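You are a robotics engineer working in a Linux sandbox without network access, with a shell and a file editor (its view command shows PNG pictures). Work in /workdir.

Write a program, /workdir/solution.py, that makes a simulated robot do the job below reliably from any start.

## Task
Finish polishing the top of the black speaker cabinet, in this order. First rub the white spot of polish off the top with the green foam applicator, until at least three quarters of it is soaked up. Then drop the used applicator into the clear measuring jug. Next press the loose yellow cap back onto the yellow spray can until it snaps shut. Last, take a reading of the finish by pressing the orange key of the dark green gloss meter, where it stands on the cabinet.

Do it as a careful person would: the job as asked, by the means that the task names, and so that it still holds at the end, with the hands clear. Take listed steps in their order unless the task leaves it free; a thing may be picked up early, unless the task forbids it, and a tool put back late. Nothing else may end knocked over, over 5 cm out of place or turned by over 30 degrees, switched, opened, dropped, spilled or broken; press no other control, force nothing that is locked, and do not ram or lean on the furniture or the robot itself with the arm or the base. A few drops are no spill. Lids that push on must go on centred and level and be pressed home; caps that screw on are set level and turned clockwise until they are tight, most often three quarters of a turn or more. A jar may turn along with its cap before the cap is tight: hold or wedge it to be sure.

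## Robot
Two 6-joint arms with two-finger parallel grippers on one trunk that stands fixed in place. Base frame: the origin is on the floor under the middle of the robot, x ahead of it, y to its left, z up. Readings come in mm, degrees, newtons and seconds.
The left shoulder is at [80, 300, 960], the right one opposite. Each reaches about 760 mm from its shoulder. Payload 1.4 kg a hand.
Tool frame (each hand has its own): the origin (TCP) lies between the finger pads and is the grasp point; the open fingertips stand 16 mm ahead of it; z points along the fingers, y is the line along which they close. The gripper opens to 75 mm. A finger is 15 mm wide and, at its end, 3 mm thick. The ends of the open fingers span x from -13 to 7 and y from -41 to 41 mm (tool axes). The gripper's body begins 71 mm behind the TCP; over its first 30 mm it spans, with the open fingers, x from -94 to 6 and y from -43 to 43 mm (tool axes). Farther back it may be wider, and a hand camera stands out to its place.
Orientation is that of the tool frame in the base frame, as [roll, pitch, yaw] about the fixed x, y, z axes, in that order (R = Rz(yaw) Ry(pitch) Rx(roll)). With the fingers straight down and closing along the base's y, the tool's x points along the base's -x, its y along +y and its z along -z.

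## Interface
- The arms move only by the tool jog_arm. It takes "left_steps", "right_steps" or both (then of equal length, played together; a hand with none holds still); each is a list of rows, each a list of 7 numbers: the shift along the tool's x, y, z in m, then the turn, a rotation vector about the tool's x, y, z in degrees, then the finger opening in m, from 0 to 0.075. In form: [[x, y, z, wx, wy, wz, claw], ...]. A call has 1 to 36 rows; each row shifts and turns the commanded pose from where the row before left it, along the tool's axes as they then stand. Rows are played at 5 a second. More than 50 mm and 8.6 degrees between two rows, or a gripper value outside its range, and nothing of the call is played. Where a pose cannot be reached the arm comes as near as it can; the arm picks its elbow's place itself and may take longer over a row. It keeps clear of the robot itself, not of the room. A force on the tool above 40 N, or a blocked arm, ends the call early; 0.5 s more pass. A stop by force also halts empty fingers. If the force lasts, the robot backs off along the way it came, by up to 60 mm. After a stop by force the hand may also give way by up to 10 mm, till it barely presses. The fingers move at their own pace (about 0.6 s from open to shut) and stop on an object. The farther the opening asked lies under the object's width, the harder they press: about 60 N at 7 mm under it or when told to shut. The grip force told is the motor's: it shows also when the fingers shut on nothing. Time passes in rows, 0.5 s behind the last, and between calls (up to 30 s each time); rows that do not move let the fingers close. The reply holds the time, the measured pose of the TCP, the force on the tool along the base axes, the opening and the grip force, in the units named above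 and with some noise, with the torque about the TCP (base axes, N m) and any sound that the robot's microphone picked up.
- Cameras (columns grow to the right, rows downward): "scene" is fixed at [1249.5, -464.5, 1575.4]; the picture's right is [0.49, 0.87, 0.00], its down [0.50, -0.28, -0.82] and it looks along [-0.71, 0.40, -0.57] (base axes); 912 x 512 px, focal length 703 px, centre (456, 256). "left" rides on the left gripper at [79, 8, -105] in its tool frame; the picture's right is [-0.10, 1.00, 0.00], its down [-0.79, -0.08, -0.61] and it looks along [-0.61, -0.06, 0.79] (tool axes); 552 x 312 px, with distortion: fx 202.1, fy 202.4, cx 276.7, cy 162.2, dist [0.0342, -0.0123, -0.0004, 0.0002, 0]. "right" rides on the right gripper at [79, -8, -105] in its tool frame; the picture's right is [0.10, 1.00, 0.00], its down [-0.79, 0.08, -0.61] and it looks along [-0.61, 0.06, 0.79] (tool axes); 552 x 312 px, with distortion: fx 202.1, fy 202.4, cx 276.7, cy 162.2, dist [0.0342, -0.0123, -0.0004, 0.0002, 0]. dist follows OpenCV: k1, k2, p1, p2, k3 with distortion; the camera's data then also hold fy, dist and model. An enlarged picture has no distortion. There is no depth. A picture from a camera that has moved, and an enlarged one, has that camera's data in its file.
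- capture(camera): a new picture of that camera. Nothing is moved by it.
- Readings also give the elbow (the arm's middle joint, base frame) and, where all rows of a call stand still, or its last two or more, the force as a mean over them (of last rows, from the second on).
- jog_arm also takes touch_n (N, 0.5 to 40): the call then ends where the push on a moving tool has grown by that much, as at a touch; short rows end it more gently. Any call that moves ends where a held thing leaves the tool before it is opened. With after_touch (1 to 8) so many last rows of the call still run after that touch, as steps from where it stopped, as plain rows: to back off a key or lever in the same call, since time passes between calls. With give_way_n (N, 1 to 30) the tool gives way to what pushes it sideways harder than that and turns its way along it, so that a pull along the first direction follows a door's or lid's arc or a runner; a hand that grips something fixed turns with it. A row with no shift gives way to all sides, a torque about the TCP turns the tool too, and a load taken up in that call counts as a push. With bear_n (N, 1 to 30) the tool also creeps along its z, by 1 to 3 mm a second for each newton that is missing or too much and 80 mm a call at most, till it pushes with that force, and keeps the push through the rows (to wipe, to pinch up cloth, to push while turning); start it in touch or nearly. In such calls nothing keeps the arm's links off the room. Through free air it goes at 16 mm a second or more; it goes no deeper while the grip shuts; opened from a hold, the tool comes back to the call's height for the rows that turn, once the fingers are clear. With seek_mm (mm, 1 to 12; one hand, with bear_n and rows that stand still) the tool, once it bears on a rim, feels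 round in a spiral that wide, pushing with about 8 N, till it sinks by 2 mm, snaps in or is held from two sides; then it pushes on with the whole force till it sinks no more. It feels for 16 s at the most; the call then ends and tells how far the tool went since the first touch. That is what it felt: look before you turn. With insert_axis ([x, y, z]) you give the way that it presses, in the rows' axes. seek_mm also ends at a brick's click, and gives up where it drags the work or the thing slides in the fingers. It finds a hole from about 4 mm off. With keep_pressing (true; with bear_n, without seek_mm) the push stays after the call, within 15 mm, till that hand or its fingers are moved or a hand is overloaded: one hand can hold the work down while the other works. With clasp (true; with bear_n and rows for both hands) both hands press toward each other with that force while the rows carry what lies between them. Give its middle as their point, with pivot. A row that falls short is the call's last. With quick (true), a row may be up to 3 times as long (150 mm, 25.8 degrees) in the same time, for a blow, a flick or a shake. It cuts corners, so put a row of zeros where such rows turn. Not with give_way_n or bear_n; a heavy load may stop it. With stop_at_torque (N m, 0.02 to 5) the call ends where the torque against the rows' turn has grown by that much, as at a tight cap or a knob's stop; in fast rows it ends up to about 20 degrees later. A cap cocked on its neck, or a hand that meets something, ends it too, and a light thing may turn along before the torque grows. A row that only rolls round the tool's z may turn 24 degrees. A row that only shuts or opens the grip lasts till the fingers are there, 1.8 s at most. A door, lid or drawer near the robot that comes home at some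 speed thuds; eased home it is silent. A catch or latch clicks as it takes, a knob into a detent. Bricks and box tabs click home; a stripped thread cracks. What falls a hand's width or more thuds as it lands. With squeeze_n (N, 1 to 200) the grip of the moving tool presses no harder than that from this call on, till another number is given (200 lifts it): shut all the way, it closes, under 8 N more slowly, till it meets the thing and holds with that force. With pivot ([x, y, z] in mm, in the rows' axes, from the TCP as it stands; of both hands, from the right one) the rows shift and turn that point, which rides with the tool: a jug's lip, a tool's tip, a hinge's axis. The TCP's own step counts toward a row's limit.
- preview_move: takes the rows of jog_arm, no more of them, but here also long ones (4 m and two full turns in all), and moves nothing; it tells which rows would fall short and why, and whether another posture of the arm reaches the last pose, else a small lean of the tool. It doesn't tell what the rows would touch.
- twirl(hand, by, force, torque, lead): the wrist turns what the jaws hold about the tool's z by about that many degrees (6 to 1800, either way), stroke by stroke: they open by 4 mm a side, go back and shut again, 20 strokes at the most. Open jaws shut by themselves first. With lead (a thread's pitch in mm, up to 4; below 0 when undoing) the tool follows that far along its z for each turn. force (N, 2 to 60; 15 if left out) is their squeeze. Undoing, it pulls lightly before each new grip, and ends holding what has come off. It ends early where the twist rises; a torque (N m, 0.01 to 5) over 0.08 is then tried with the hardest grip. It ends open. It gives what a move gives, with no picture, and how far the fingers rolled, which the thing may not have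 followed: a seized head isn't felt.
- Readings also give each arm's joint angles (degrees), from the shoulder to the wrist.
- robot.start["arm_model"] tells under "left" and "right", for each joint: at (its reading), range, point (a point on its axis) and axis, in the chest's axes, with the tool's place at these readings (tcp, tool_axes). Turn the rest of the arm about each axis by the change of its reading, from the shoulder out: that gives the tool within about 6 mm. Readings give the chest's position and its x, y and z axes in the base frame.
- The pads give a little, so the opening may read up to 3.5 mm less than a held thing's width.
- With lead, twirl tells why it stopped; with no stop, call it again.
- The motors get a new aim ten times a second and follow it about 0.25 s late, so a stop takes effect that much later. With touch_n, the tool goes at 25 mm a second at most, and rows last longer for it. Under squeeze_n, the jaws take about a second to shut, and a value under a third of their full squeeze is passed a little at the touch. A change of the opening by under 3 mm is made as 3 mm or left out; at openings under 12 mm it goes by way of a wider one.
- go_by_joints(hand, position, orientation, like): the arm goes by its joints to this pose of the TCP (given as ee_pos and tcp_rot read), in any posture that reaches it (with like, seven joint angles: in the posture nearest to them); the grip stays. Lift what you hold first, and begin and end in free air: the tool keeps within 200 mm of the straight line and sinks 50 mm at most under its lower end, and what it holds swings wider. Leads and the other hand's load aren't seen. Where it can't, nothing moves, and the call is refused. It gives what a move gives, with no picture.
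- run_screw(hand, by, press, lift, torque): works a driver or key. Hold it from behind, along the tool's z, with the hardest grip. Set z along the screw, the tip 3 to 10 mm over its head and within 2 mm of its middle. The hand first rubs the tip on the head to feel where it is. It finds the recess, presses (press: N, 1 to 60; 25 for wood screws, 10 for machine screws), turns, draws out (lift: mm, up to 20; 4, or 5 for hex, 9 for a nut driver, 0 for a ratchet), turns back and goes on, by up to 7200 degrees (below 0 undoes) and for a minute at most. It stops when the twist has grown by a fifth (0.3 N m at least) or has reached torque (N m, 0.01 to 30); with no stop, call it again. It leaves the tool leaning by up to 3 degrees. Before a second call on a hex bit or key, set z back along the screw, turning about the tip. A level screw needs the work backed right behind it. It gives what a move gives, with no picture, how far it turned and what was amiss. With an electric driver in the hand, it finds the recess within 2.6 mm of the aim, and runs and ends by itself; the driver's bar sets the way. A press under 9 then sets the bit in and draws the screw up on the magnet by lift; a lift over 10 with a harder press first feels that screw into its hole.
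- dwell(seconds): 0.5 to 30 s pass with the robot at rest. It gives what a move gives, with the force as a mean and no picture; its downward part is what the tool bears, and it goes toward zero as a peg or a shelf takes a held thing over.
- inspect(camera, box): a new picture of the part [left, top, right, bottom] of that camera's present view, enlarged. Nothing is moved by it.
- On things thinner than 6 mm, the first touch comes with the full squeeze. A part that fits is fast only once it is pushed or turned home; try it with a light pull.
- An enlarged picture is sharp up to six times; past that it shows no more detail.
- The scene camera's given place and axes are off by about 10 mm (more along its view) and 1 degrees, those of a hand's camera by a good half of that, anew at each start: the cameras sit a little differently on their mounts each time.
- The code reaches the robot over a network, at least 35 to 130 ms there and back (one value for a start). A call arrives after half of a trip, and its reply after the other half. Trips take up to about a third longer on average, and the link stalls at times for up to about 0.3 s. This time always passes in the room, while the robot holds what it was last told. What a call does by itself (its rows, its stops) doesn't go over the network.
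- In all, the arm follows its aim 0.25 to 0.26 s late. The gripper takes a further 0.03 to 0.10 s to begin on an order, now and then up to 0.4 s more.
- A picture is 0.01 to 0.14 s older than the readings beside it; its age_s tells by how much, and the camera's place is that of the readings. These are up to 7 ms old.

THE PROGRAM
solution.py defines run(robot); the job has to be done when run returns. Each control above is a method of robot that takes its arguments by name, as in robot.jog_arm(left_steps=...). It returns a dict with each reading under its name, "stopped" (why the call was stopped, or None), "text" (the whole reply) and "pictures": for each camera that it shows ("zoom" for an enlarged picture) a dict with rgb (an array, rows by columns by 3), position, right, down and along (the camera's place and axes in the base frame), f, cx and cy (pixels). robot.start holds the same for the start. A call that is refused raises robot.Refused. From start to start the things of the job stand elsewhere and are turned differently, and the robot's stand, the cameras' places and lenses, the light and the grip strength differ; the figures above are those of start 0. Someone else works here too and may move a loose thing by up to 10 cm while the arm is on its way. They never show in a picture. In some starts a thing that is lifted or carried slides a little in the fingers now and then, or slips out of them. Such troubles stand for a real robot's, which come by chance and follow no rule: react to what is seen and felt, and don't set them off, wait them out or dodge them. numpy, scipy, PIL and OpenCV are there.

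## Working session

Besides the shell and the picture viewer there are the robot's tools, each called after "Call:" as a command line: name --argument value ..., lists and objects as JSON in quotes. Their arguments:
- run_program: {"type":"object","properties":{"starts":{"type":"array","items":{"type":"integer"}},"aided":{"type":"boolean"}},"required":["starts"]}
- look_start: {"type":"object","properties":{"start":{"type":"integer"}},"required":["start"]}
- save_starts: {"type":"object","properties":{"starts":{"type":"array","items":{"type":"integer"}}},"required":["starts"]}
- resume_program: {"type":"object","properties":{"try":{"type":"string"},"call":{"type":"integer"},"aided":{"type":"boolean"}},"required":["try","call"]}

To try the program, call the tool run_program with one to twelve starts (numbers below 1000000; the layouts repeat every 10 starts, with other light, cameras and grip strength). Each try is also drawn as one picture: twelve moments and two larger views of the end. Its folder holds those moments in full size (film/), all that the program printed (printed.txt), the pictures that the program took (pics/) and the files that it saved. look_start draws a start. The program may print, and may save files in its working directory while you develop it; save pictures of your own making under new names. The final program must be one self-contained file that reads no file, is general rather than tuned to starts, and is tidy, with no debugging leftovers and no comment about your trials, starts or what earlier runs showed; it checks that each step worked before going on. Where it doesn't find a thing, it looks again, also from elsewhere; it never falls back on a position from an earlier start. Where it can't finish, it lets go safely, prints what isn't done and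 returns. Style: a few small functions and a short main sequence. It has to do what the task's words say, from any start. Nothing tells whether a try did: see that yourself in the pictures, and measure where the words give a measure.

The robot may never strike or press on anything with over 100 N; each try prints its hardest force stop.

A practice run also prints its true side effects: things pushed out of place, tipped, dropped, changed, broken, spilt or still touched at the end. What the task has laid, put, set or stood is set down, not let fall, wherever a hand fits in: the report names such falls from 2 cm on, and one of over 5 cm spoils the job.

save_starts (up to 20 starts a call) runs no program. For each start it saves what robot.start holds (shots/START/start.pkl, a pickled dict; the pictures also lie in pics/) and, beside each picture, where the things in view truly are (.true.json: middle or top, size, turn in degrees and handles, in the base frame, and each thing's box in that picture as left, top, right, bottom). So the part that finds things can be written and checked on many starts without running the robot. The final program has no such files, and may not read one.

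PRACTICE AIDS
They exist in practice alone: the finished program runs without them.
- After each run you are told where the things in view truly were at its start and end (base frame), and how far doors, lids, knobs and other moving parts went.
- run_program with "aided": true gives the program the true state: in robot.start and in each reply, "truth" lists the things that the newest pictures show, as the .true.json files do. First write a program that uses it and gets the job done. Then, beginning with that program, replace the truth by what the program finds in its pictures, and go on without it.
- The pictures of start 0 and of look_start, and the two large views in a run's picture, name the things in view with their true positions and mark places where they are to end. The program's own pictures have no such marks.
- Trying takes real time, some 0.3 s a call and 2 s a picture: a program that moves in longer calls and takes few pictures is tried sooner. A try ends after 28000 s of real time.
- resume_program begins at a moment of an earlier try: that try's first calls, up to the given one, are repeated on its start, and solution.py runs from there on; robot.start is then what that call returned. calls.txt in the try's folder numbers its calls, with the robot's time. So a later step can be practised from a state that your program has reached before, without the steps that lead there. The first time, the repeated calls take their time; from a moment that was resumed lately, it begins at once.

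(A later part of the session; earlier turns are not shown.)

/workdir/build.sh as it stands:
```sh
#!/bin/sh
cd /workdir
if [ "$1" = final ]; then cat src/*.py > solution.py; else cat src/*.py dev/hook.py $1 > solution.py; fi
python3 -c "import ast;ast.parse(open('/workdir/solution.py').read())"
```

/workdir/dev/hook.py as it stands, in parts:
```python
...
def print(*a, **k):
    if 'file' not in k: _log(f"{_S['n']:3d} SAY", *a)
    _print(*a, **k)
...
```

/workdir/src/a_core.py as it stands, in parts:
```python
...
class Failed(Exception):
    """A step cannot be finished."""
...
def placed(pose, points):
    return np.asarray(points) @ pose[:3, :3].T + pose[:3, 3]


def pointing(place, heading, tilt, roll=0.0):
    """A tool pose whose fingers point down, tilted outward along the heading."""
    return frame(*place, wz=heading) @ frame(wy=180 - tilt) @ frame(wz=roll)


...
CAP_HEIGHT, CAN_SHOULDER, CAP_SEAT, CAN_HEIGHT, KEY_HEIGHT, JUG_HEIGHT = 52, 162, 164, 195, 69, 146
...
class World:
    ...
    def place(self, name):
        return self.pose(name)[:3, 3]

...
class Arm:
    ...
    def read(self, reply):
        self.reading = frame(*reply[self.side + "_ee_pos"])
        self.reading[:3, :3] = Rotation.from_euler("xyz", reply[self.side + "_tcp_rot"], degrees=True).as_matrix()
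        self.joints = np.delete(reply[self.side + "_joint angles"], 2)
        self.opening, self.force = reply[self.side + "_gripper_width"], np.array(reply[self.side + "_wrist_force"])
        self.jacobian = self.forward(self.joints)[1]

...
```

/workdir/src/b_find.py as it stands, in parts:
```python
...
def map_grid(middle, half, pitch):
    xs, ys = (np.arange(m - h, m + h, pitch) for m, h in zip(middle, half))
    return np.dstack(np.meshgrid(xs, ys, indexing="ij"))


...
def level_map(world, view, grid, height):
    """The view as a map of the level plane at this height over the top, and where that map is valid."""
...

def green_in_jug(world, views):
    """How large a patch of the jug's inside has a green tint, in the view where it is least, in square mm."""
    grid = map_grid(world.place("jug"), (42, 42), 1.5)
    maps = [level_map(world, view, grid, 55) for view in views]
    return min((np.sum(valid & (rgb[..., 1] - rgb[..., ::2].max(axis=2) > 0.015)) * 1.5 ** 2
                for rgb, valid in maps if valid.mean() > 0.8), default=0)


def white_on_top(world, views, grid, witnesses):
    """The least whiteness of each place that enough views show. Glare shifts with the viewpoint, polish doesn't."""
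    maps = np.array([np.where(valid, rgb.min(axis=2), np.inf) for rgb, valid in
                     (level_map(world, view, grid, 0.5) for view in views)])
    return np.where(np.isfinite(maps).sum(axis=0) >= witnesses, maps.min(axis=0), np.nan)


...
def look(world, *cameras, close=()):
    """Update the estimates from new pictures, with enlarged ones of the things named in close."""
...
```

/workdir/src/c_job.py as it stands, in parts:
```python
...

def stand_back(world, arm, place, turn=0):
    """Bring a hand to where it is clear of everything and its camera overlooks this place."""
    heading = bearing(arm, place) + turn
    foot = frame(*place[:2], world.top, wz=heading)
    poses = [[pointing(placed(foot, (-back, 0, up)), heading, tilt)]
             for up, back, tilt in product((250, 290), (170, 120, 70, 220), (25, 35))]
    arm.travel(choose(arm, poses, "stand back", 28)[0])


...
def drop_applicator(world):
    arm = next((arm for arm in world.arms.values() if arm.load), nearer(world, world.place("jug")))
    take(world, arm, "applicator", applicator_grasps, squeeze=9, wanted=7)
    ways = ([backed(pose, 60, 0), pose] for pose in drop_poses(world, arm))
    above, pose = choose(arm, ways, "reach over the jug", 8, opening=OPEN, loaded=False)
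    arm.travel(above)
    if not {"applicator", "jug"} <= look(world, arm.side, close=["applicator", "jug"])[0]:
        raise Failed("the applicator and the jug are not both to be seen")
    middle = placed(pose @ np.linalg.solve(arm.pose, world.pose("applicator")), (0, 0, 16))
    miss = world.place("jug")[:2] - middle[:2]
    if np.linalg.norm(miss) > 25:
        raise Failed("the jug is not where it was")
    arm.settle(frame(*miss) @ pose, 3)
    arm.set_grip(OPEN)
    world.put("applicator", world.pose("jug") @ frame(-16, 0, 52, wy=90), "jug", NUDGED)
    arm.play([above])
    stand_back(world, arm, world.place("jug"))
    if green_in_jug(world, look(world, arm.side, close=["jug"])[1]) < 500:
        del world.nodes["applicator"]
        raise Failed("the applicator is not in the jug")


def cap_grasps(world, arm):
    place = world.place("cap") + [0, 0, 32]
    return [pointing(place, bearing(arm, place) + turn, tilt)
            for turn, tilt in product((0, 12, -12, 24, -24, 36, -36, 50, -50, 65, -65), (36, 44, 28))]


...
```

Call:
run_program --starts '[0,2,3,4,5,6,7,8,9]' --aided true

```text
start 0: the program ran to its end; ended at 184 s after 143 calls; force stops 0; side effects: none; picture: runs/014_start0/film.png
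truly, at the start (base frame, mm): green foam applicator middle [546.0, 131.0, 767.0]; measuring jug middle [540.0, 265.0, 823.0], turned 90.0 degrees; furniture polish can middle [498.0, -219.0, 847.0], turned -78.0 degrees; orange meter key middle [573.0, -130.0, 816.0], slid to -0.0 (shut 0.0, open 3.0); masking disc middle [543.0, 378.0, 747.0], turned 127.0 degrees; masking disc middle [542.0, 171.0, 747.0], turned 90.0 degrees; lid middle [600.0, -240.0, 776.0], turned 90.0 degrees; gloss meter middle [540.0, -130.0, 781.0], turned 90.0 degrees; masked speaker cabinet middle [542.0, 255.0, 584.0], turned 90.0 degrees; masking disc middle [543.0, 584.0, 747.0], turned 164.0 degrees
truly, at the end (base frame, mm): green foam applicator middle [530.0, 243.0, 802.0]; measuring jug middle [540.0, 265.0, 823.0], turned 90.0 degrees; furniture polish can middle [498.0, -219.0, 847.0], turned -78.0 degrees; orange meter key middle [573.0, -130.0, 816.0], slid to -0.0 (shut 0.0, open 3.0); lid middle [600.0, -240.0, 776.0], turned 90.0 degrees; gloss meter middle [540.0, -130.0, 781.0], turned 90.0 degrees; masking disc middle [543.0, 378.0, 747.0], turned 127.0 degrees; masking disc middle [543.0, 171.0, 747.0], turned 90.0 degrees; masking disc middle [543.0, 584.0, 747.0], turned 164.0 degrees
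truly, parts that move: orange meter key slides from 0 (shut) to 3 (open) mm: -0 at the start, -0 to -0 on the way, -0 at the end
setback: the applicator is not in the jug
setback: the applicator is not to be seen
setback: the applicator is not to be seen
setback: the applicator is not to be seen
setback: the applicator is not to be seen
setback: the applicator is not to be seen
setback: the applicator is not to be seen
Stopped, as the applicator is not to be seen. Not done: drop the applicator into the jug; cap the can; take the reading.

start 2: the program ran to its end; ended at 186 s after 142 calls; force stops 0; side effects: none; picture: runs/014_start2/film.png
truly, at the start (base frame, mm): green foam applicator middle [533.0, 127.0, 767.0]; measuring jug middle [540.0, 265.0, 823.0], turned 90.0 degrees; furniture polish can middle [476.0, -214.0, 847.0], turned -1.0 degrees; orange meter key middle [573.0, -130.0, 816.0], slid to -0.0 (shut 0.0, open 3.0); masking disc middle [543.0, 378.0, 747.0], turned 127.0 degrees; lid middle [600.0, -240.0, 776.0], turned 90.0 degrees; masking disc middle [542.0, 171.0, 747.0], turned 90.0 degrees; gloss meter middle [540.0, -130.0, 781.0], turned 90.0 degrees; masked speaker cabinet middle [542.0, 255.0, 584.0], turned 90.0 degrees; masking disc middle [543.0, 584.0, 747.0], turned 164.0 degrees
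truly, at the end (base frame, mm): green foam applicator middle [542.0, 254.0, 802.0]; measuring jug middle [540.0, 265.0, 823.0], turned 90.0 degrees; furniture polish can middle [476.0, -214.0, 847.0], turned -1.0 degrees; orange meter key middle [573.0, -130.0, 816.0], slid to -0.0 (shut 0.0, open 3.0); lid middle [600.0, -240.0, 776.0], turned 90.0 degrees; gloss meter middle [540.0, -130.0, 781.0], turned 90.0 degrees; masking disc middle [543.0, 378.0, 747.0], turned 127.0 degrees; masking disc middle [543.0, 171.0, 747.0], turned 90.0 degrees; masking disc middle [543.0, 584.0, 747.0], turned 164.0 degrees
truly, parts that move: orange meter key slides from 0 (shut) to 3 (open) mm: -0 at the start, -0 to -0 on the way, -0 at the end
setback: the applicator is not in the jug
setback: the applicator is not to be seen
setback: the applicator is not to be seen
setback: the applicator is not to be seen
setback: the applicator is not to be seen
setback: the applicator is not to be seen
setback: the applicator is not to be seen
Stopped, as the applicator is not to be seen. Not done: drop the applicator into the jug; cap the can; take the reading.

start 3: the program ran to its end; ended at 180 s after 149 calls; force stops 0; side effects: none; picture: runs/014_start3/film.png
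truly, at the start (base frame, mm): green foam applicator middle [590.0, 120.0, 767.0]; measuring jug middle [590.0, 265.0, 823.0], turned 90.0 degrees; furniture polish can middle [511.0, -203.0, 847.0], turned -103.0 degrees; orange meter key middle [623.0, -130.0, 816.0], slid to -0.0 (shut 0.0, open 3.0); masking disc middle [593.0, 378.0, 747.0], turned 127.0 degrees; masking disc middle [592.0, 171.0, 747.0], turned 90.0 degrees; gloss meter middle [590.0, -130.0, 781.0], turned 90.0 degrees; lid middle [650.0, -240.0, 776.0], turned 90.0 degrees; masked speaker cabinet middle [592.0, 255.0, 584.0], turned 90.0 degrees; masking disc middle [593.0, 584.0, 747.0], turned 164.0 degrees
truly, at the end (base frame, mm): green foam applicator middle [595.0, 248.0, 802.0]; measuring jug middle [590.0, 265.0, 823.0], turned 90.0 degrees; furniture polish can middle [511.0, -203.0, 847.0], turned -103.0 degrees; orange meter key middle [623.0, -130.0, 816.0], slid to -0.0 (shut 0.0, open 3.0); gloss meter middle [590.0, -130.0, 781.0], turned 90.0 degrees; masking disc middle [593.0, 378.0, 747.0], turned 127.0 degrees; lid middle [650.0, -240.0, 776.0], turned 90.0 degrees; masking disc middle [592.0, 171.0, 747.0], turned 90.0 degrees; masking disc middle [593.0, 584.0, 747.0], turned 164.0 degrees
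truly, parts that move: orange meter key slides from 0 (shut) to 3 (open) mm: -0 at the start, -0 to -0 on the way, -0 at the end
setback: the applicator is not in the jug
setback: the applicator is not to be seen
setback: the applicator is not to be seen
setback: the applicator is not to be seen
setback: the applicator is not to be seen
setback: the applicator is not to be seen
setback: the applicator is not to be seen
Stopped, as the applicator is not to be seen. Not done: drop the applicator into the jug; cap the can; take the reading.

start 4: the program ran to its end; ended at 183 s after 140 calls; force stops 0; side effects: none; picture: runs/014_start4/film.png
truly, at the start (base frame, mm): green foam applicator middle [540.0, 170.0, 767.0]; measuring jug middle [540.0, 315.0, 823.0], turned 90.0 degrees; furniture polish can middle [501.0, -167.0, 847.0], turned 98.0 degrees; orange meter key middle [573.0, -80.0, 816.0], slid to -0.0 (shut 0.0, open 3.0); masking disc middle [542.0, 221.0, 747.0], turned 90.0 degrees; masking disc middle [543.0, 428.0, 747.0], turned 127.0 degrees; lid middle [600.0, -190.0, 776.0], turned 90.0 degrees; gloss meter middle [540.0, -80.0, 781.0], turned 90.0 degrees; masked speaker cabinet middle [542.0, 305.0, 584.0], turned 90.0 degrees; masking disc middle [543.0, 634.0, 747.0], turned 164.0 degrees
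truly, at the end (base frame, mm): green foam applicator middle [538.0, 295.0, 802.0]; measuring jug middle [540.0, 315.0, 823.0], turned 90.0 degrees; furniture polish can middle [501.0, -167.0, 847.0], turned 98.0 degrees; orange meter key middle [573.0, -80.0, 816.0], slid to -0.0 (shut 0.0, open 3.0); masking disc middle [543.0, 221.0, 747.0], turned 90.0 degrees; lid middle [600.0, -190.0, 776.0], turned 90.0 degrees; masking disc middle [543.0, 428.0, 747.0], turned 127.0 degrees; gloss meter middle [540.0, -80.0, 781.0], turned 90.0 degrees
truly, parts that move: orange meter key slides from 0 (shut) to 3 (open) mm: -0 at the start, -0 to -0 on the way, -0 at the end
setback: the applicator is not in the jug
setback: the applicator is not to be seen
setback: the applicator is not to be seen
setback: the applicator is not to be seen
setback: the applicator is not to be seen
setback: the applicator is not to be seen
setback: the applicator is not to be seen
Stopped, as the applicator is not to be seen. Not done: drop the applicator into the jug; cap the can; take the reading.

start 5: the program ran to its end; ended at 178 s after 144 calls; force stops 0; side effects: none; picture: runs/014_start5/film.png
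truly, at the start (base frame, mm): green foam applicator middle [540.0, 170.0, 767.0]; measuring jug middle [540.0, 315.0, 823.0], turned 90.0 degrees; furniture polish can middle [504.0, -184.0, 847.0], turned -32.0 degrees; orange meter key middle [573.0, -80.0, 816.0], slid to -0.0 (shut 0.0, open 3.0); masking disc middle [542.0, 221.0, 747.0], turned 90.0 degrees; masking disc middle [543.0, 428.0, 747.0], turned 127.0 degrees; lid middle [600.0, -190.0, 776.0], turned 90.0 degrees; gloss meter middle [540.0, -80.0, 781.0], turned 90.0 degrees; masked speaker cabinet middle [542.0, 305.0, 584.0], turned 90.0 degrees; masking disc middle [543.0, 634.0, 747.0], turned 164.0 degrees
truly, at the end (base frame, mm): green foam applicator middle [528.0, 297.0, 802.0]; measuring jug middle [540.0, 315.0, 823.0], turned 90.0 degrees; furniture polish can middle [504.0, -184.0, 847.0], turned -32.0 degrees; orange meter key middle [573.0, -80.0, 816.0], slid to -0.0 (shut 0.0, open 3.0); masking disc middle [543.0, 221.0, 747.0], turned 90.0 degrees; lid middle [600.0, -190.0, 776.0], turned 90.0 degrees; masking disc middle [543.0, 428.0, 747.0], turned 127.0 degrees; gloss meter middle [540.0, -80.0, 781.0], turned 90.0 degrees
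truly, parts that move: orange meter key slides from 0 (shut) to 3 (open) mm: -0 at the start, -0 to -0 on the way, -0 at the end
setback: the applicator is not in the jug
setback: the applicator is not to be seen
setback: the applicator is not to be seen
setback: the applicator is not to be seen
setback: the applicator is not to be seen
setback: the applicator is not to be seen
setback: the applicator is not to be seen
Stopped, as the applicator is not to be seen. Not done: drop the applicator into the jug; cap the can; take the reading.

start 6: the program ran to its end; ended at 115 s after 86 calls; force stops 0; side effects: none; picture: runs/014_start6/film.png
truly, at the start (base frame, mm): green foam applicator middle [490.0, 120.0, 767.0]; measuring jug middle [490.0, 265.0, 823.0], turned 90.0 degrees; furniture polish can middle [409.0, -261.0, 847.0], turned -86.0 degrees; orange meter key middle [523.0, -130.0, 816.0], slid to -0.0 (shut 0.0, open 3.0); lid middle [550.0, -240.0, 776.0], turned 90.0 degrees; gloss meter middle [490.0, -130.0, 781.0], turned 90.0 degrees; masking disc middle [493.0, 378.0, 747.0], turned 127.0 degrees; masking disc middle [492.0, 171.0, 747.0], turned 90.0 degrees; masked speaker cabinet middle [492.0, 255.0, 584.0], turned 90.0 degrees; masking disc middle [493.0, 584.0, 747.0], turned 164.0 degrees
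truly, at the end (base frame, mm): green foam applicator middle [487.0, 246.0, 802.0]; measuring jug middle [490.0, 265.0, 823.0], turned 90.0 degrees; furniture polish can middle [409.0, -261.0, 847.0], turned -86.0 degrees; orange meter key middle [523.0, -130.0, 816.0], slid to -0.0 (shut 0.0, open 3.0); lid middle [550.0, -240.0, 776.0], turned 90.0 degrees; gloss meter middle [490.0, -130.0, 781.0], turned 90.0 degrees; masking disc middle [493.0, 378.0, 747.0], turned 127.0 degrees; masking disc middle [493.0, 171.0, 747.0], turned 90.0 degrees; masking disc middle [493.0, 584.0, 747.0], turned 164.0 degrees; masked speaker cabinet middle [492.0, 255.0, 583.0], turned 90.0 degrees
truly, parts that move: orange meter key slides from 0 (shut) to 3 (open) mm: -0 at the start, -0 to -0 on the way, -0 at the end
setback: the applicator is not in the jug
setback: the left arm has no room to take the applicator
setback: the left arm has no room to take the applicator
setback: the left arm has no room to take the applicator
setback: the left arm has no room to take the applicator
setback: the left arm has no room to take the applicator
setback: the left arm has no room to take the applicator
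Stopped, as the left arm has no room to take the applicator. Not done: drop the applicator into the jug; cap the can; take the reading.

start 7: the program ran to its end; ended at 180 s after 145 calls; force stops 0; side effects: none; picture: runs/014_start7/film.png
truly, at the start (base frame, mm): green foam applicator middle [540.0, 220.0, 767.0]; measuring jug middle [540.0, 365.0, 823.0], turned 90.0 degrees; furniture polish can middle [480.0, -104.0, 847.0], turned -8.0 degrees; orange meter key middle [573.0, -30.0, 816.0], slid to -0.0 (shut 0.0, open 3.0); masking disc middle [542.0, 271.0, 747.0], turned 90.0 degrees; masking disc middle [543.0, 478.0, 747.0], turned 127.0 degrees; lid middle [600.0, -140.0, 776.0], turned 90.0 degrees; gloss meter middle [540.0, -30.0, 781.0], turned 90.0 degrees; masked speaker cabinet middle [542.0, 355.0, 584.0], turned 90.0 degrees; masking disc middle [543.0, 684.0, 747.0], turned 164.0 degrees
truly, at the end (base frame, mm): green foam applicator middle [541.0, 342.0, 802.0]; measuring jug middle [540.0, 365.0, 823.0], turned 90.0 degrees; furniture polish can middle [480.0, -104.0, 847.0], turned -8.0 degrees; orange meter key middle [573.0, -30.0, 816.0], slid to -0.0 (shut 0.0, open 3.0); masking disc middle [542.0, 271.0, 747.0], turned 90.0 degrees; masking disc middle [543.0, 478.0, 747.0], turned 127.0 degrees; lid middle [600.0, -140.0, 776.0], turned 90.0 degrees; gloss meter middle [540.0, -30.0, 781.0], turned 90.0 degrees
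truly, parts that move: orange meter key slides from 0 (shut) to 3 (open) mm: -0 at the start, -0 to -0 on the way, -0 at the end
setback: the applicator is not in the jug
setback: the applicator is not to be seen
setback: the applicator is not to be seen
setback: the applicator is not to be seen
setback: the applicator is not to be seen
setback: the applicator is not to be seen
setback: the applicator is not to be seen
Stopped, as the applicator is not to be seen. Not done: drop the applicator into the jug; cap the can; take the reading.

start 8: the program ran to its end; ended at 179 s after 144 calls; force stops 0; side effects: none; picture: runs/014_start8/film.png
truly, at the start (base frame, mm): green foam applicator middle [590.0, 170.0, 767.0]; measuring jug middle [590.0, 315.0, 823.0], turned 90.0 degrees; furniture polish can middle [537.0, -201.0, 847.0], turned 145.0 degrees; orange meter key middle [623.0, -80.0, 816.0], slid to -0.0 (shut 0.0, open 3.0); masking disc middle [592.0, 221.0, 747.0], turned 90.0 degrees; masking disc middle [593.0, 428.0, 747.0], turned 127.0 degrees; lid middle [650.0, -190.0, 776.0], turned 90.0 degrees; gloss meter middle [590.0, -80.0, 781.0], turned 90.0 degrees; masked speaker cabinet middle [592.0, 305.0, 584.0], turned 90.0 degrees; masking disc middle [593.0, 634.0, 747.0], turned 164.0 degrees
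truly, at the end (base frame, mm): green foam applicator middle [592.0, 305.0, 802.0]; measuring jug middle [590.0, 315.0, 823.0], turned 90.0 degrees; furniture polish can middle [537.0, -201.0, 847.0], turned 145.0 degrees; orange meter key middle [623.0, -80.0, 816.0], slid to -0.0 (shut 0.0, open 3.0); masking disc middle [593.0, 221.0, 747.0], turned 90.0 degrees; masking disc middle [593.0, 428.0, 747.0], turned 127.0 degrees; lid middle [650.0, -190.0, 776.0], turned 90.0 degrees; gloss meter middle [590.0, -80.0, 781.0], turned 90.0 degrees
truly, parts that move: orange meter key slides from 0 (shut) to 3 (open) mm: -0 at the start, -0 to -0 on the way, -0 at the end
setback: the applicator is not in the jug
setback: the applicator is not to be seen
setback: the applicator is not to be seen
setback: the applicator is not to be seen
setback: the applicator is not to be seen
setback: the applicator is not to be seen
setback: the applicator is not to be seen
Stopped, as the applicator is not to be seen. Not done: drop the applicator into the jug; cap the can; take the reading.

start 9: the program ran to its end; ended at 192 s after 145 calls; force stops 0; side effects: none; picture: runs/014_start9/film.png
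truly, at the start (base frame, mm): green foam applicator middle [540.0, 170.0, 767.0]; measuring jug middle [540.0, 315.0, 823.0], turned 90.0 degrees; furniture polish can middle [462.0, -159.0, 847.0], turned 20.0 degrees; orange meter key middle [573.0, -80.0, 816.0], slid to -0.0 (shut 0.0, open 3.0); masking disc middle [542.0, 221.0, 747.0], turned 90.0 degrees; masking disc middle [543.0, 428.0, 747.0], turned 127.0 degrees; lid middle [600.0, -190.0, 776.0], turned 90.0 degrees; gloss meter middle [540.0, -80.0, 781.0], turned 90.0 degrees; masked speaker cabinet middle [542.0, 305.0, 584.0], turned 90.0 degrees; masking disc middle [543.0, 634.0, 747.0], turned 164.0 degrees
truly, at the end (base frame, mm): green foam applicator middle [551.0, 308.0, 802.0]; measuring jug middle [540.0, 315.0, 823.0], turned 90.0 degrees; furniture polish can middle [462.0, -159.0, 847.0], turned 20.0 degrees; orange meter key middle [573.0, -80.0, 816.0], slid to -0.0 (shut 0.0, open 3.0); masking disc middle [542.0, 221.0, 747.0], turned 90.0 degrees; lid middle [600.0, -190.0, 776.0], turned 90.0 degrees; masking disc middle [543.0, 428.0, 747.0], turned 127.0 degrees; gloss meter middle [540.0, -80.0, 781.0], turned 90.0 degrees
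truly, parts that move: orange meter key slides from 0 (shut) to 3 (open) mm: -0 at the start, -0 to -0 on the way, -0 at the end
setback: the applicator is not in the jug
setback: the applicator is not to be seen
setback: the applicator is not to be seen
setback: the applicator is not to be seen
setback: the applicator is not to be seen
setback: the applicator is not to be seen
setback: the applicator is not to be seen
Stopped, as the applicator is not to be seen. Not done: drop the applicator into the jug; cap the can; take the reading.
```

```bash
cd /workdir; for d in runs/014_*; do echo $d $(grep -h "CHECK\|real time" $d/log.txt | tr '\n' ' '); done; ls runs/014_start0 runs/014_start0/pics | head -80 | tr '\n' ' '
```

```text
runs/014_start0 47 CHECK polish_left 0.0 68 CHECK green_in_jug 0.0 real time 394
runs/014_start2 45 CHECK polish_left 0.0 67 CHECK green_in_jug 0.0 real time 383
runs/014_start3 52 CHECK polish_left 0.0 73 CHECK green_in_jug 0.0 real time 377
runs/014_start4 45 CHECK polish_left 0.0 65 CHECK green_in_jug 0.0 real time 389
runs/014_start5 50 CHECK polish_left 0.0 69 CHECK green_in_jug 0.0 real time 389
runs/014_start6 52 CHECK polish_left 0.0 72 CHECK green_in_jug 0.0 real time 267
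runs/014_start7 51 CHECK polish_left 0.0 70 CHECK green_in_jug 0.0 real time 391
runs/014_start8 50 CHECK polish_left 0.0 69 CHECK green_in_jug 0.0 real time 387
runs/014_start9 46 CHECK polish_left 0.0 70 CHECK green_in_jug 0.0 real time 405
runs/014_start0: calls.txt end.jpg film film.png log.txt look_001.jpg look_004.jpg look_013.jpg look_020.jpg look_025.jpg look_032.jpg look_044.jpg look_051.jpg look_057.jpg look_068.jpg look_071.jpg look_074.jpg look_077.jpg look_080.jpg look_083.jpg look_086.jpg look_089.jpg look_092.jpg look_095.jpg look_098.jpg look_101.jpg look_104.jpg look_107.jpg look_110.jpg look_113.jpg look_116.jpg look_119.jpg look_122.jpg look_125.jpg look_128.jpg look_131.jpg look_134.jpg look_137.jpg look_140.jpg pics printed.txt solution.py state_001.pkl state_004.pkl state_013.pkl state_020.pkl state_025.pkl state_032.pkl state_044.pkl state_051.pkl state_057.pkl state_068.pkl state_071.pkl state_074.pkl state_077.pkl state_080.pkl state_083.pkl state_086.pkl state_089.pkl state_092.pkl state_095.pkl state_098.pkl state_101.pkl state_104.pkl state_107.pkl state_110.pkl state_113.pkl state_116.pkl state_119.pkl state_122.pkl state_125.pkl state_128.pkl state_131.pkl state_134.pkl state_137.pkl state_140.pkl texts.txt  runs/014_start0/pics: 
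```

```bash
cd /workdir && python3 - <<'P'
import cv2,numpy as np
ims=[cv2.imread(f) for f in ('runs/014_start0/look_068.jpg','runs/014_start6/look_072.jpg')]
print([i.shape for i in ims])
cv2.imwrite('dev/a.jpg',np.vstack(ims))
P
```

```text
[(720, 1280, 3), (720, 1280, 3)]
```

View /workdir/dev/a.jpg

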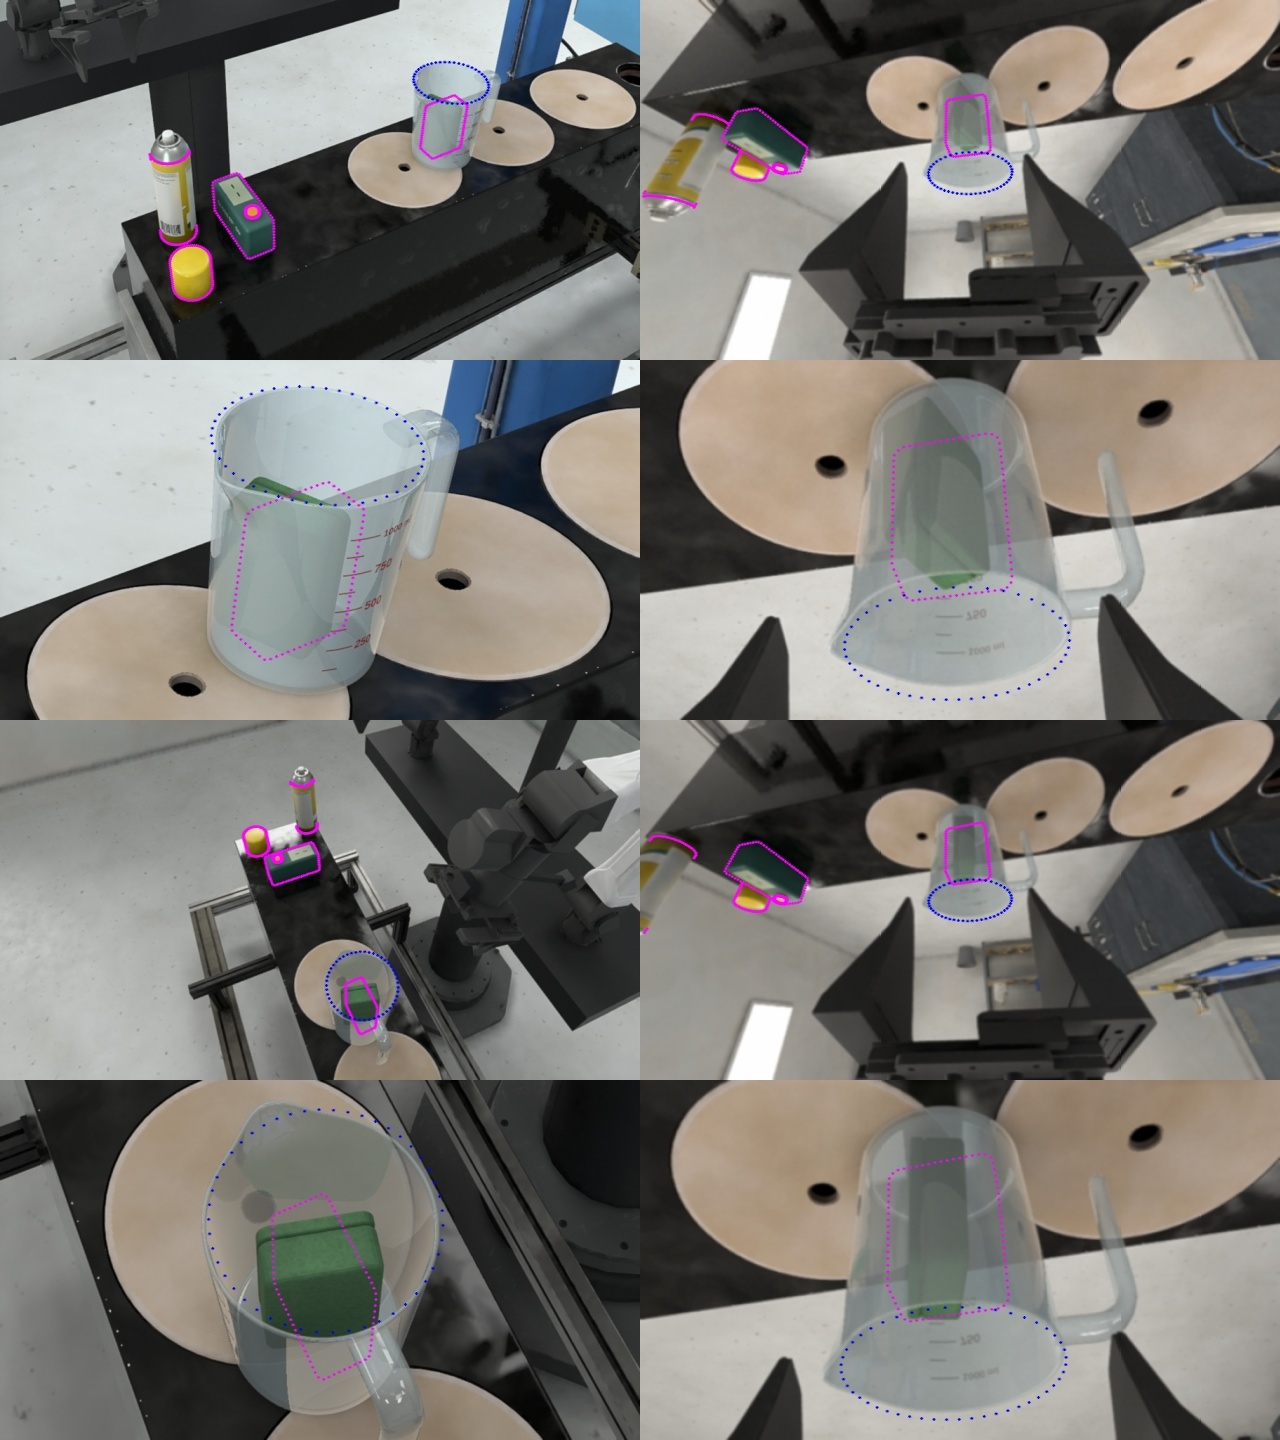

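```bash
cd /workdir && python3 - <<'P'
p='src/b_find.py'; s=open(p).read()
a=s.index('def green_in_jug'); b=s.index('def white_on_top')
s=s[:a]+'''def green_in_jug(world, views):
    """The most green that a view shows in the jug's mouth, in square mm. What lies behind its wall looks paler."""
    grid = map_grid(world.place("jug"), (55, 55), 1.5)
    mouth = np.linalg.norm(grid - world.place("jug")[:2], axis=2) < 55
    maps = [level_map(world, view, grid, JUG_HEIGHT) for view in views]
    return max(np.sum(mouth & valid & (rgb[..., 1] > 1.25 * rgb[..., ::2].max(axis=2))) for rgb, valid in maps) * 1.5 ** 2


'''+s[b:]
open(p,'w').write(s)
p='src/c_job.py'; s=open(p).read()
s=s.replace('def stand_back(world, arm, place, turn=0):','def stand_back(world, arm, place, turn=0, back=170):')
s=s.replace('''    poses = [[pointing(placed(foot, (-back, 0, up)), heading, tilt)]
             for up, back, tilt in product((250, 290), (170, 120, 70, 220), (25, 35))]''','''    poses = [[pointing(placed(foot, (ahead - back, 0, up)), heading, tilt)]
             for up, ahead, tilt in product((250, 290), (0, 50, -50, 100, -100), (25, 35))]''')
a=s.index('''    stand_back(world, arm, world.place("jug"))
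'''); b=s.index('def cap_grasps')
s=s[:a]+'''    for turn in (0, 25, -25):
        stand_back(world, arm, world.place("jug"), turn, back=40)
        if green_in_jug(world, look(world, arm.side, close=["jug"])[1]) > 300:
            return stand_back(world, arm, world.place("jug"))
    del world.nodes["applicator"]
    raise Failed("the applicator is not in the jug")


'''+s[b:]
open(p,'w').write(s)
P
./build.sh
```

```text
(no output)
```

Call:
run_program --starts '[0,2,3,4,5,6,7,8,9,11,13,16]' --aided true

```text
start 0: the program ran to its end; ended at 180 s after 150 calls; force stops 0; side effects: none; picture: runs/015_start0/film.png
truly, at the start (base frame, mm): green foam applicator middle [546.0, 131.0, 767.0]; measuring jug middle [540.0, 265.0, 823.0], turned 90.0 degrees; furniture polish can middle [498.0, -219.0, 847.0], turned -78.0 degrees; orange meter key middle [573.0, -130.0, 816.0], slid to -0.0 (shut 0.0, open 3.0); masking disc middle [543.0, 378.0, 747.0], turned 127.0 degrees; masking disc middle [542.0, 171.0, 747.0], turned 90.0 degrees; lid middle [600.0, -240.0, 776.0], turned 90.0 degrees; gloss meter middle [540.0, -130.0, 781.0], turned 90.0 degrees; masked speaker cabinet middle [542.0, 255.0, 584.0], turned 90.0 degrees; masking disc middle [543.0, 584.0, 747.0], turned 164.0 degrees
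truly, at the end (base frame, mm): green foam applicator middle [528.0, 245.0, 802.0]; measuring jug middle [540.0, 265.0, 823.0], turned 90.0 degrees; furniture polish can middle [498.0, -220.0, 847.0], turned -78.0 degrees; orange meter key middle [573.0, -130.0, 816.0], slid to -0.0 (shut 0.0, open 3.0); lid middle [498.0, -220.0, 940.0], turned 28.0 degrees; gloss meter middle [540.0, -130.0, 781.0], turned 90.0 degrees; masking disc middle [543.0, 171.0, 747.0], turned 90.0 degrees; masking disc middle [543.0, 378.0, 747.0], turned 127.0 degrees; masking disc middle [543.0, 584.0, 747.0], turned 164.0 degrees
truly, parts that move: orange meter key slides from 0 (shut) to 3 (open) mm: -0 at the start, -0 to 2.9 on the way, -0 at the end
All four steps are done.

start 2: the program ran to its end; ended at 176 s after 150 calls; force stops 0; side effects: none; picture: runs/015_start2/film.png
truly, at the start (base frame, mm): green foam applicator middle [533.0, 127.0, 767.0]; measuring jug middle [540.0, 265.0, 823.0], turned 90.0 degrees; furniture polish can middle [476.0, -214.0, 847.0], turned -1.0 degrees; orange meter key middle [573.0, -130.0, 816.0], slid to -0.0 (shut 0.0, open 3.0); masking disc middle [543.0, 378.0, 747.0], turned 127.0 degrees; lid middle [600.0, -240.0, 776.0], turned 90.0 degrees; masking disc middle [542.0, 171.0, 747.0], turned 90.0 degrees; gloss meter middle [540.0, -130.0, 781.0], turned 90.0 degrees; masked speaker cabinet middle [542.0, 255.0, 584.0], turned 90.0 degrees; masking disc middle [543.0, 584.0, 747.0], turned 164.0 degrees
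truly, at the end (base frame, mm): green foam applicator middle [545.0, 259.0, 802.0]; measuring jug middle [540.0, 265.0, 823.0], turned 90.0 degrees; furniture polish can middle [477.0, -214.0, 847.0], turned -1.0 degrees; orange meter key middle [573.0, -130.0, 816.0], slid to -0.0 (shut 0.0, open 3.0); lid middle [477.0, -214.0, 940.0], turned 46.0 degrees; gloss meter middle [540.0, -130.0, 781.0], turned 90.0 degrees; masking disc middle [543.0, 171.0, 747.0], turned 90.0 degrees; masking disc middle [543.0, 378.0, 747.0], turned 127.0 degrees; masking disc middle [543.0, 584.0, 747.0], turned 164.0 degrees
truly, parts that move: orange meter key slides from 0 (shut) to 3 (open) mm: -0 at the start, -0 to 2.9 on the way, -0 at the end
All four steps are done.

start 3: the program ran to its end; ended at 180 s after 165 calls; force stops 0; side effects: none; picture: runs/015_start3/film.png
truly, at the start (base frame, mm): green foam applicator middle [590.0, 120.0, 767.0]; measuring jug middle [590.0, 265.0, 823.0], turned 90.0 degrees; furniture polish can middle [511.0, -203.0, 847.0], turned -103.0 degrees; orange meter key middle [623.0, -130.0, 816.0], slid to -0.0 (shut 0.0, open 3.0); masking disc middle [593.0, 378.0, 747.0], turned 127.0 degrees; masking disc middle [592.0, 171.0, 747.0], turned 90.0 degrees; gloss meter middle [590.0, -130.0, 781.0], turned 90.0 degrees; lid middle [650.0, -240.0, 776.0], turned 90.0 degrees; masked speaker cabinet middle [592.0, 255.0, 584.0], turned 90.0 degrees; masking disc middle [593.0, 584.0, 747.0], turned 164.0 degrees
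truly, at the end (base frame, mm): green foam applicator middle [590.0, 248.0, 802.0]; measuring jug middle [590.0, 265.0, 823.0], turned 90.0 degrees; furniture polish can middle [511.0, -204.0, 847.0], turned -103.0 degrees; orange meter key middle [623.0, -130.0, 816.0], slid to -0.0 (shut 0.0, open 3.0); lid middle [511.0, -204.0, 940.0], turned 84.0 degrees; gloss meter middle [590.0, -130.0, 781.0], turned 90.0 degrees; masking disc middle [592.0, 171.0, 747.0], turned 90.0 degrees; masking disc middle [593.0, 378.0, 747.0], turned 127.0 degrees
truly, parts that move: orange meter key slides from 0 (shut) to 3 (open) mm: -0 at the start, -0 to 3 on the way, -0 at the end
All four steps are done.

start 4: the program ran to its end; ended at 183 s after 156 calls; force stops 0; side effects: none; picture: runs/015_start4/film.png
truly, at the start (base frame, mm): green foam applicator middle [540.0, 170.0, 767.0]; measuring jug middle [540.0, 315.0, 823.0], turned 90.0 degrees; furniture polish can middle [501.0, -167.0, 847.0], turned 98.0 degrees; orange meter key middle [573.0, -80.0, 816.0], slid to -0.0 (shut 0.0, open 3.0); masking disc middle [542.0, 221.0, 747.0], turned 90.0 degrees; masking disc middle [543.0, 428.0, 747.0], turned 127.0 degrees; lid middle [600.0, -190.0, 776.0], turned 90.0 degrees; gloss meter middle [540.0, -80.0, 781.0], turned 90.0 degrees; masked speaker cabinet middle [542.0, 305.0, 584.0], turned 90.0 degrees; masking disc middle [543.0, 634.0, 747.0], turned 164.0 degrees
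truly, at the end (base frame, mm): green foam applicator middle [531.0, 300.0, 802.0]; measuring jug middle [540.0, 315.0, 823.0], turned 90.0 degrees; furniture polish can middle [501.0, -168.0, 847.0], turned 98.0 degrees; orange meter key middle [573.0, -80.0, 816.0], slid to -0.0 (shut 0.0, open 3.0); lid middle [501.0, -168.0, 940.0], turned 31.0 degrees; gloss meter middle [540.0, -80.0, 781.0], turned 90.0 degrees; masking disc middle [543.0, 221.0, 747.0], turned 90.0 degrees; masking disc middle [543.0, 428.0, 747.0], turned 127.0 degrees
truly, parts that move: orange meter key slides from 0 (shut) to 3 (open) mm: -0 at the start, -0 to 2.7 on the way, -0 at the end
All four steps are done.

start 5: the program ran to its end; ended at 101 s after 82 calls; force stops 0; side effects: none; picture: runs/015_start5/film.png
truly, at the start (base frame, mm): green foam applicator middle [540.0, 170.0, 767.0]; measuring jug middle [540.0, 315.0, 823.0], turned 90.0 degrees; furniture polish can middle [504.0, -184.0, 847.0], turned -32.0 degrees; orange meter key middle [573.0, -80.0, 816.0], slid to -0.0 (shut 0.0, open 3.0); masking disc middle [542.0, 221.0, 747.0], turned 90.0 degrees; masking disc middle [543.0, 428.0, 747.0], turned 127.0 degrees; lid middle [600.0, -190.0, 776.0], turned 90.0 degrees; gloss meter middle [540.0, -80.0, 781.0], turned 90.0 degrees; masked speaker cabinet middle [542.0, 305.0, 584.0], turned 90.0 degrees; masking disc middle [543.0, 634.0, 747.0], turned 164.0 degrees
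truly, at the end (base frame, mm): green foam applicator middle [538.0, 299.0, 802.0]; measuring jug middle [540.0, 315.0, 823.0], turned 90.0 degrees; furniture polish can middle [504.0, -184.0, 847.0], turned -32.0 degrees; orange meter key middle [573.0, -80.0, 816.0], slid to -0.0 (shut 0.0, open 3.0); masking disc middle [542.0, 221.0, 747.0], turned 90.0 degrees; lid middle [600.0, -190.0, 776.0], turned 90.0 degrees; masking disc middle [543.0, 428.0, 747.0], turned 127.0 degrees; gloss meter middle [540.0, -80.0, 781.0], turned 90.0 degrees
truly, parts that move: orange meter key slides from 0 (shut) to 3 (open) mm: -0 at the start, -0 to -0 on the way, -0 at the end
setback: the right arm has no room to take the cap
setback: the right arm has no room to take the cap
setback: the right arm has no room to take the cap
setback: the right arm has no room to take the cap
setback: the right arm has no room to take the cap
setback: the right arm has no room to take the cap
setback: the right arm has no room to take the cap
Stopped, as the right arm has no room to take the cap. Not done: cap the can; take the reading.

start 6: the program ran to its end; ended at 179 s after 151 calls; force stops 0; side effects: none; picture: runs/015_start6/film.png
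truly, at the start (base frame, mm): green foam applicator middle [490.0, 120.0, 767.0]; measuring jug middle [490.0, 265.0, 823.0], turned 90.0 degrees; furniture polish can middle [409.0, -261.0, 847.0], turned -86.0 degrees; orange meter key middle [523.0, -130.0, 816.0], slid to -0.0 (shut 0.0, open 3.0); lid middle [550.0, -240.0, 776.0], turned 90.0 degrees; gloss meter middle [490.0, -130.0, 781.0], turned 90.0 degrees; masking disc middle [493.0, 378.0, 747.0], turned 127.0 degrees; masking disc middle [492.0, 171.0, 747.0], turned 90.0 degrees; masked speaker cabinet middle [492.0, 255.0, 584.0], turned 90.0 degrees; masking disc middle [493.0, 584.0, 747.0], turned 164.0 degrees
truly, at the end (base frame, mm): green foam applicator middle [479.0, 242.0, 802.0]; measuring jug middle [490.0, 265.0, 823.0], turned 90.0 degrees; furniture polish can middle [409.0, -261.0, 847.0], turned -86.0 degrees; orange meter key middle [523.0, -130.0, 816.0], slid to -0.0 (shut 0.0, open 3.0); lid middle [409.0, -261.0, 940.0], turned 58.0 degrees; gloss meter middle [490.0, -130.0, 781.0], turned 90.0 degrees; masking disc middle [493.0, 171.0, 747.0], turned 90.0 degrees; masking disc middle [493.0, 378.0, 747.0], turned 127.0 degrees; masking disc middle [493.0, 584.0, 747.0], turned 164.0 degrees
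truly, parts that move: orange meter key slides from 0 (shut) to 3 (open) mm: -0 at the start, -0 to 2.1 on the way, -0 at the end
All four steps are done.

start 7: the program ran to its end; ended at 192 s after 171 calls; force stops 0; side effects: none; picture: runs/015_start7/film.png
truly, at the start (base frame, mm): green foam applicator middle [540.0, 220.0, 767.0]; measuring jug middle [540.0, 365.0, 823.0], turned 90.0 degrees; furniture polish can middle [480.0, -104.0, 847.0], turned -8.0 degrees; orange meter key middle [573.0, -30.0, 816.0], slid to -0.0 (shut 0.0, open 3.0); masking disc middle [542.0, 271.0, 747.0], turned 90.0 degrees; masking disc middle [543.0, 478.0, 747.0], turned 127.0 degrees; lid middle [600.0, -140.0, 776.0], turned 90.0 degrees; gloss meter middle [540.0, -30.0, 781.0], turned 90.0 degrees; masked speaker cabinet middle [542.0, 355.0, 584.0], turned 90.0 degrees; masking disc middle [543.0, 684.0, 747.0], turned 164.0 degrees
truly, at the end (base frame, mm): green foam applicator middle [540.0, 343.0, 802.0]; measuring jug middle [540.0, 365.0, 823.0], turned 90.0 degrees; furniture polish can middle [480.0, -105.0, 847.0], turned -8.0 degrees; orange meter key middle [573.0, -30.0, 816.0], slid to -0.0 (shut 0.0, open 3.0); lid middle [480.0, -105.0, 940.0], turned 62.0 degrees; gloss meter middle [540.0, -30.0, 781.0], turned 90.0 degrees; masking disc middle [543.0, 271.0, 747.0], turned 90.0 degrees; masking disc middle [543.0, 478.0, 747.0], turned 127.0 degrees
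truly, parts that move: orange meter key slides from 0 (shut) to 3 (open) mm: -0 at the start, -0 to 1.9 on the way, -0 at the end
setback: the cap is not where it was
All four steps are done.

start 8: the program ran to its end; ended at 176 s after 157 calls; force stops 0; side effects: none; picture: runs/015_start8/film.png
truly, at the start (base frame, mm): green foam applicator middle [590.0, 170.0, 767.0]; measuring jug middle [590.0, 315.0, 823.0], turned 90.0 degrees; furniture polish can middle [537.0, -201.0, 847.0], turned 145.0 degrees; orange meter key middle [623.0, -80.0, 816.0], slid to -0.0 (shut 0.0, open 3.0); masking disc middle [592.0, 221.0, 747.0], turned 90.0 degrees; masking disc middle [593.0, 428.0, 747.0], turned 127.0 degrees; lid middle [650.0, -190.0, 776.0], turned 90.0 degrees; gloss meter middle [590.0, -80.0, 781.0], turned 90.0 degrees; masked speaker cabinet middle [592.0, 305.0, 584.0], turned 90.0 degrees; masking disc middle [593.0, 634.0, 747.0], turned 164.0 degrees
truly, at the end (base frame, mm): green foam applicator middle [593.0, 294.0, 802.0]; measuring jug middle [590.0, 315.0, 823.0], turned 90.0 degrees; furniture polish can middle [538.0, -202.0, 847.0], turned 144.0 degrees; orange meter key middle [623.0, -80.0, 816.0], slid to -0.0 (shut 0.0, open 3.0); lid middle [538.0, -202.0, 940.0], turned 68.0 degrees; gloss meter middle [590.0, -80.0, 781.0], turned 90.0 degrees; masking disc middle [592.0, 221.0, 747.0], turned 90.0 degrees; masking disc middle [593.0, 428.0, 747.0], turned 127.0 degrees
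truly, parts that move: orange meter key slides from 0 (shut) to 3 (open) mm: -0 at the start, -0 to 3 on the way, -0 at the end
All four steps are done.

start 9: the program ran to its end; ended at 187 s after 158 calls; force stops 0; side effects: none; picture: runs/015_start9/film.png
truly, at the start (base frame, mm): green foam applicator middle [540.0, 170.0, 767.0]; measuring jug middle [540.0, 315.0, 823.0], turned 90.0 degrees; furniture polish can middle [462.0, -159.0, 847.0], turned 20.0 degrees; orange meter key middle [573.0, -80.0, 816.0], slid to -0.0 (shut 0.0, open 3.0); masking disc middle [542.0, 221.0, 747.0], turned 90.0 degrees; masking disc middle [543.0, 428.0, 747.0], turned 127.0 degrees; lid middle [600.0, -190.0, 776.0], turned 90.0 degrees; gloss meter middle [540.0, -80.0, 781.0], turned 90.0 degrees; masked speaker cabinet middle [542.0, 305.0, 584.0], turned 90.0 degrees; masking disc middle [543.0, 634.0, 747.0], turned 164.0 degrees
truly, at the end (base frame, mm): green foam applicator middle [534.0, 293.0, 802.0]; measuring jug middle [540.0, 315.0, 823.0], turned 90.0 degrees; furniture polish can middle [462.0, -159.0, 847.0], turned 20.0 degrees; orange meter key middle [573.0, -80.0, 816.0], slid to -0.0 (shut 0.0, open 3.0); lid middle [462.0, -159.0, 940.0], turned 85.0 degrees; gloss meter middle [540.0, -80.0, 781.0], turned 90.0 degrees; masking disc middle [543.0, 221.0, 747.0], turned 90.0 degrees; masking disc middle [543.0, 428.0, 747.0], turned 127.0 degrees
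truly, parts that move: orange meter key slides from 0 (shut) to 3 (open) mm: -0 at the start, -0 to 2.5 on the way, -0 at the end
All four steps are done.

start 11: the program ran to its end; ended at 189 s after 158 calls; force stops 0; side effects: none; picture: runs/015_start11/film.png
truly, at the start (base frame, mm): green foam applicator middle [540.0, 220.0, 767.0]; measuring jug middle [540.0, 365.0, 823.0], turned 90.0 degrees; furniture polish can middle [466.0, -117.0, 847.0], turned -106.0 degrees; orange meter key middle [573.0, -30.0, 816.0], slid to -0.0 (shut 0.0, open 3.0); masking disc middle [542.0, 271.0, 747.0], turned 90.0 degrees; masking disc middle [543.0, 478.0, 747.0], turned 127.0 degrees; lid middle [600.0, -140.0, 776.0], turned 90.0 degrees; gloss meter middle [540.0, -30.0, 781.0], turned 90.0 degrees; masked speaker cabinet middle [542.0, 355.0, 584.0], turned 90.0 degrees; masking disc middle [543.0, 684.0, 747.0], turned 164.0 degrees
truly, at the end (base frame, mm): green foam applicator middle [529.0, 344.0, 802.0]; measuring jug middle [540.0, 365.0, 823.0], turned 90.0 degrees; furniture polish can middle [466.0, -118.0, 847.0], turned -106.0 degrees; orange meter key middle [573.0, -30.0, 816.0], slid to -0.0 (shut 0.0, open 3.0); lid middle [466.0, -118.0, 940.0], turned 85.0 degrees; gloss meter middle [540.0, -30.0, 781.0], turned 90.0 degrees; masking disc middle [542.0, 271.0, 747.0], turned 90.0 degrees; masking disc middle [543.0, 478.0, 747.0], turned 127.0 degrees
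truly, parts that move: orange meter key slides from 0 (shut) to 3 (open) mm: -0 at the start, -0 to 1.9 on the way, -0 at the end
All four steps are done.

start 13: the program ran to its end; ended at 222 s after 189 calls; force stops 1, the hardest at 40 N; side effects: none; picture: runs/015_start13/film.png
truly, at the start (base frame, mm): green foam applicator middle [590.0, 120.0, 767.0]; measuring jug middle [590.0, 265.0, 823.0], turned 90.0 degrees; furniture polish can middle [511.0, -203.0, 847.0], turned -103.0 degrees; orange meter key middle [623.0, -130.0, 816.0], slid to -0.0 (shut 0.0, open 3.0); masking disc middle [593.0, 378.0, 747.0], turned 127.0 degrees; masking disc middle [592.0, 171.0, 747.0], turned 90.0 degrees; gloss meter middle [590.0, -130.0, 781.0], turned 90.0 degrees; lid middle [650.0, -240.0, 776.0], turned 90.0 degrees; masked speaker cabinet middle [592.0, 255.0, 584.0], turned 90.0 degrees; masking disc middle [593.0, 584.0, 747.0], turned 164.0 degrees
truly, at the end (base frame, mm): green foam applicator middle [599.0, 257.0, 802.0]; measuring jug middle [590.0, 265.0, 823.0], turned 90.0 degrees; furniture polish can middle [511.0, -203.0, 847.0], turned -103.0 degrees; orange meter key middle [623.0, -130.0, 816.0], slid to -0.0 (shut 0.0, open 3.0); lid middle [511.0, -203.0, 940.0], turned 86.0 degrees; gloss meter middle [590.0, -130.0, 781.0], turned 90.0 degrees; masking disc middle [592.0, 171.0, 747.0], turned 90.0 degrees; masking disc middle [593.0, 378.0, 747.0], turned 127.0 degrees; masking disc middle [593.0, 584.0, 747.0], turned 164.0 degrees
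truly, parts that move: orange meter key slides from 0 (shut) to 3 (open) mm: -0 at the start, -0 to 2.8 on the way, -0 at the end
setback: too much polish is left
setback: the right arm was stopped (stopped in row 1 (right hand): the force on the tool passed its limit at 40 N (the readings are from after the stop); the commanded pose is now the measured one)
All four steps are done.

start 16: the program ran to its end; ended at 173 s after 148 calls; force stops 0; side effects: none; picture: runs/015_start16/film.png
truly, at the start (base frame, mm): green foam applicator middle [490.0, 120.0, 767.0]; measuring jug middle [490.0, 265.0, 823.0], turned 90.0 degrees; furniture polish can middle [409.0, -261.0, 847.0], turned -86.0 degrees; orange meter key middle [523.0, -130.0, 816.0], slid to -0.0 (shut 0.0, open 3.0); lid middle [550.0, -240.0, 776.0], turned 90.0 degrees; gloss meter middle [490.0, -130.0, 781.0], turned 90.0 degrees; masking disc middle [493.0, 378.0, 747.0], turned 127.0 degrees; masking disc middle [492.0, 171.0, 747.0], turned 90.0 degrees; masked speaker cabinet middle [492.0, 255.0, 584.0], turned 90.0 degrees; masking disc middle [493.0, 584.0, 747.0], turned 164.0 degrees
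truly, at the end (base frame, mm): green foam applicator middle [492.0, 249.0, 802.0]; measuring jug middle [490.0, 265.0, 823.0], turned 90.0 degrees; furniture polish can middle [410.0, -262.0, 847.0], turned -86.0 degrees; orange meter key middle [523.0, -130.0, 816.0], slid to -0.0 (shut 0.0, open 3.0); lid middle [410.0, -262.0, 940.0], turned 52.0 degrees; gloss meter middle [490.0, -130.0, 781.0], turned 90.0 degrees; masking disc middle [492.0, 171.0, 747.0], turned 90.0 degrees; masking disc middle [493.0, 378.0, 747.0], turned 127.0 degrees; masking disc middle [493.0, 584.0, 747.0], turned 164.0 degrees
truly, parts that move: orange meter key slides from 0 (shut) to 3 (open) mm: -0 at the start, -0 to 2.2 on the way, -0 at the end
All four steps are done.
```

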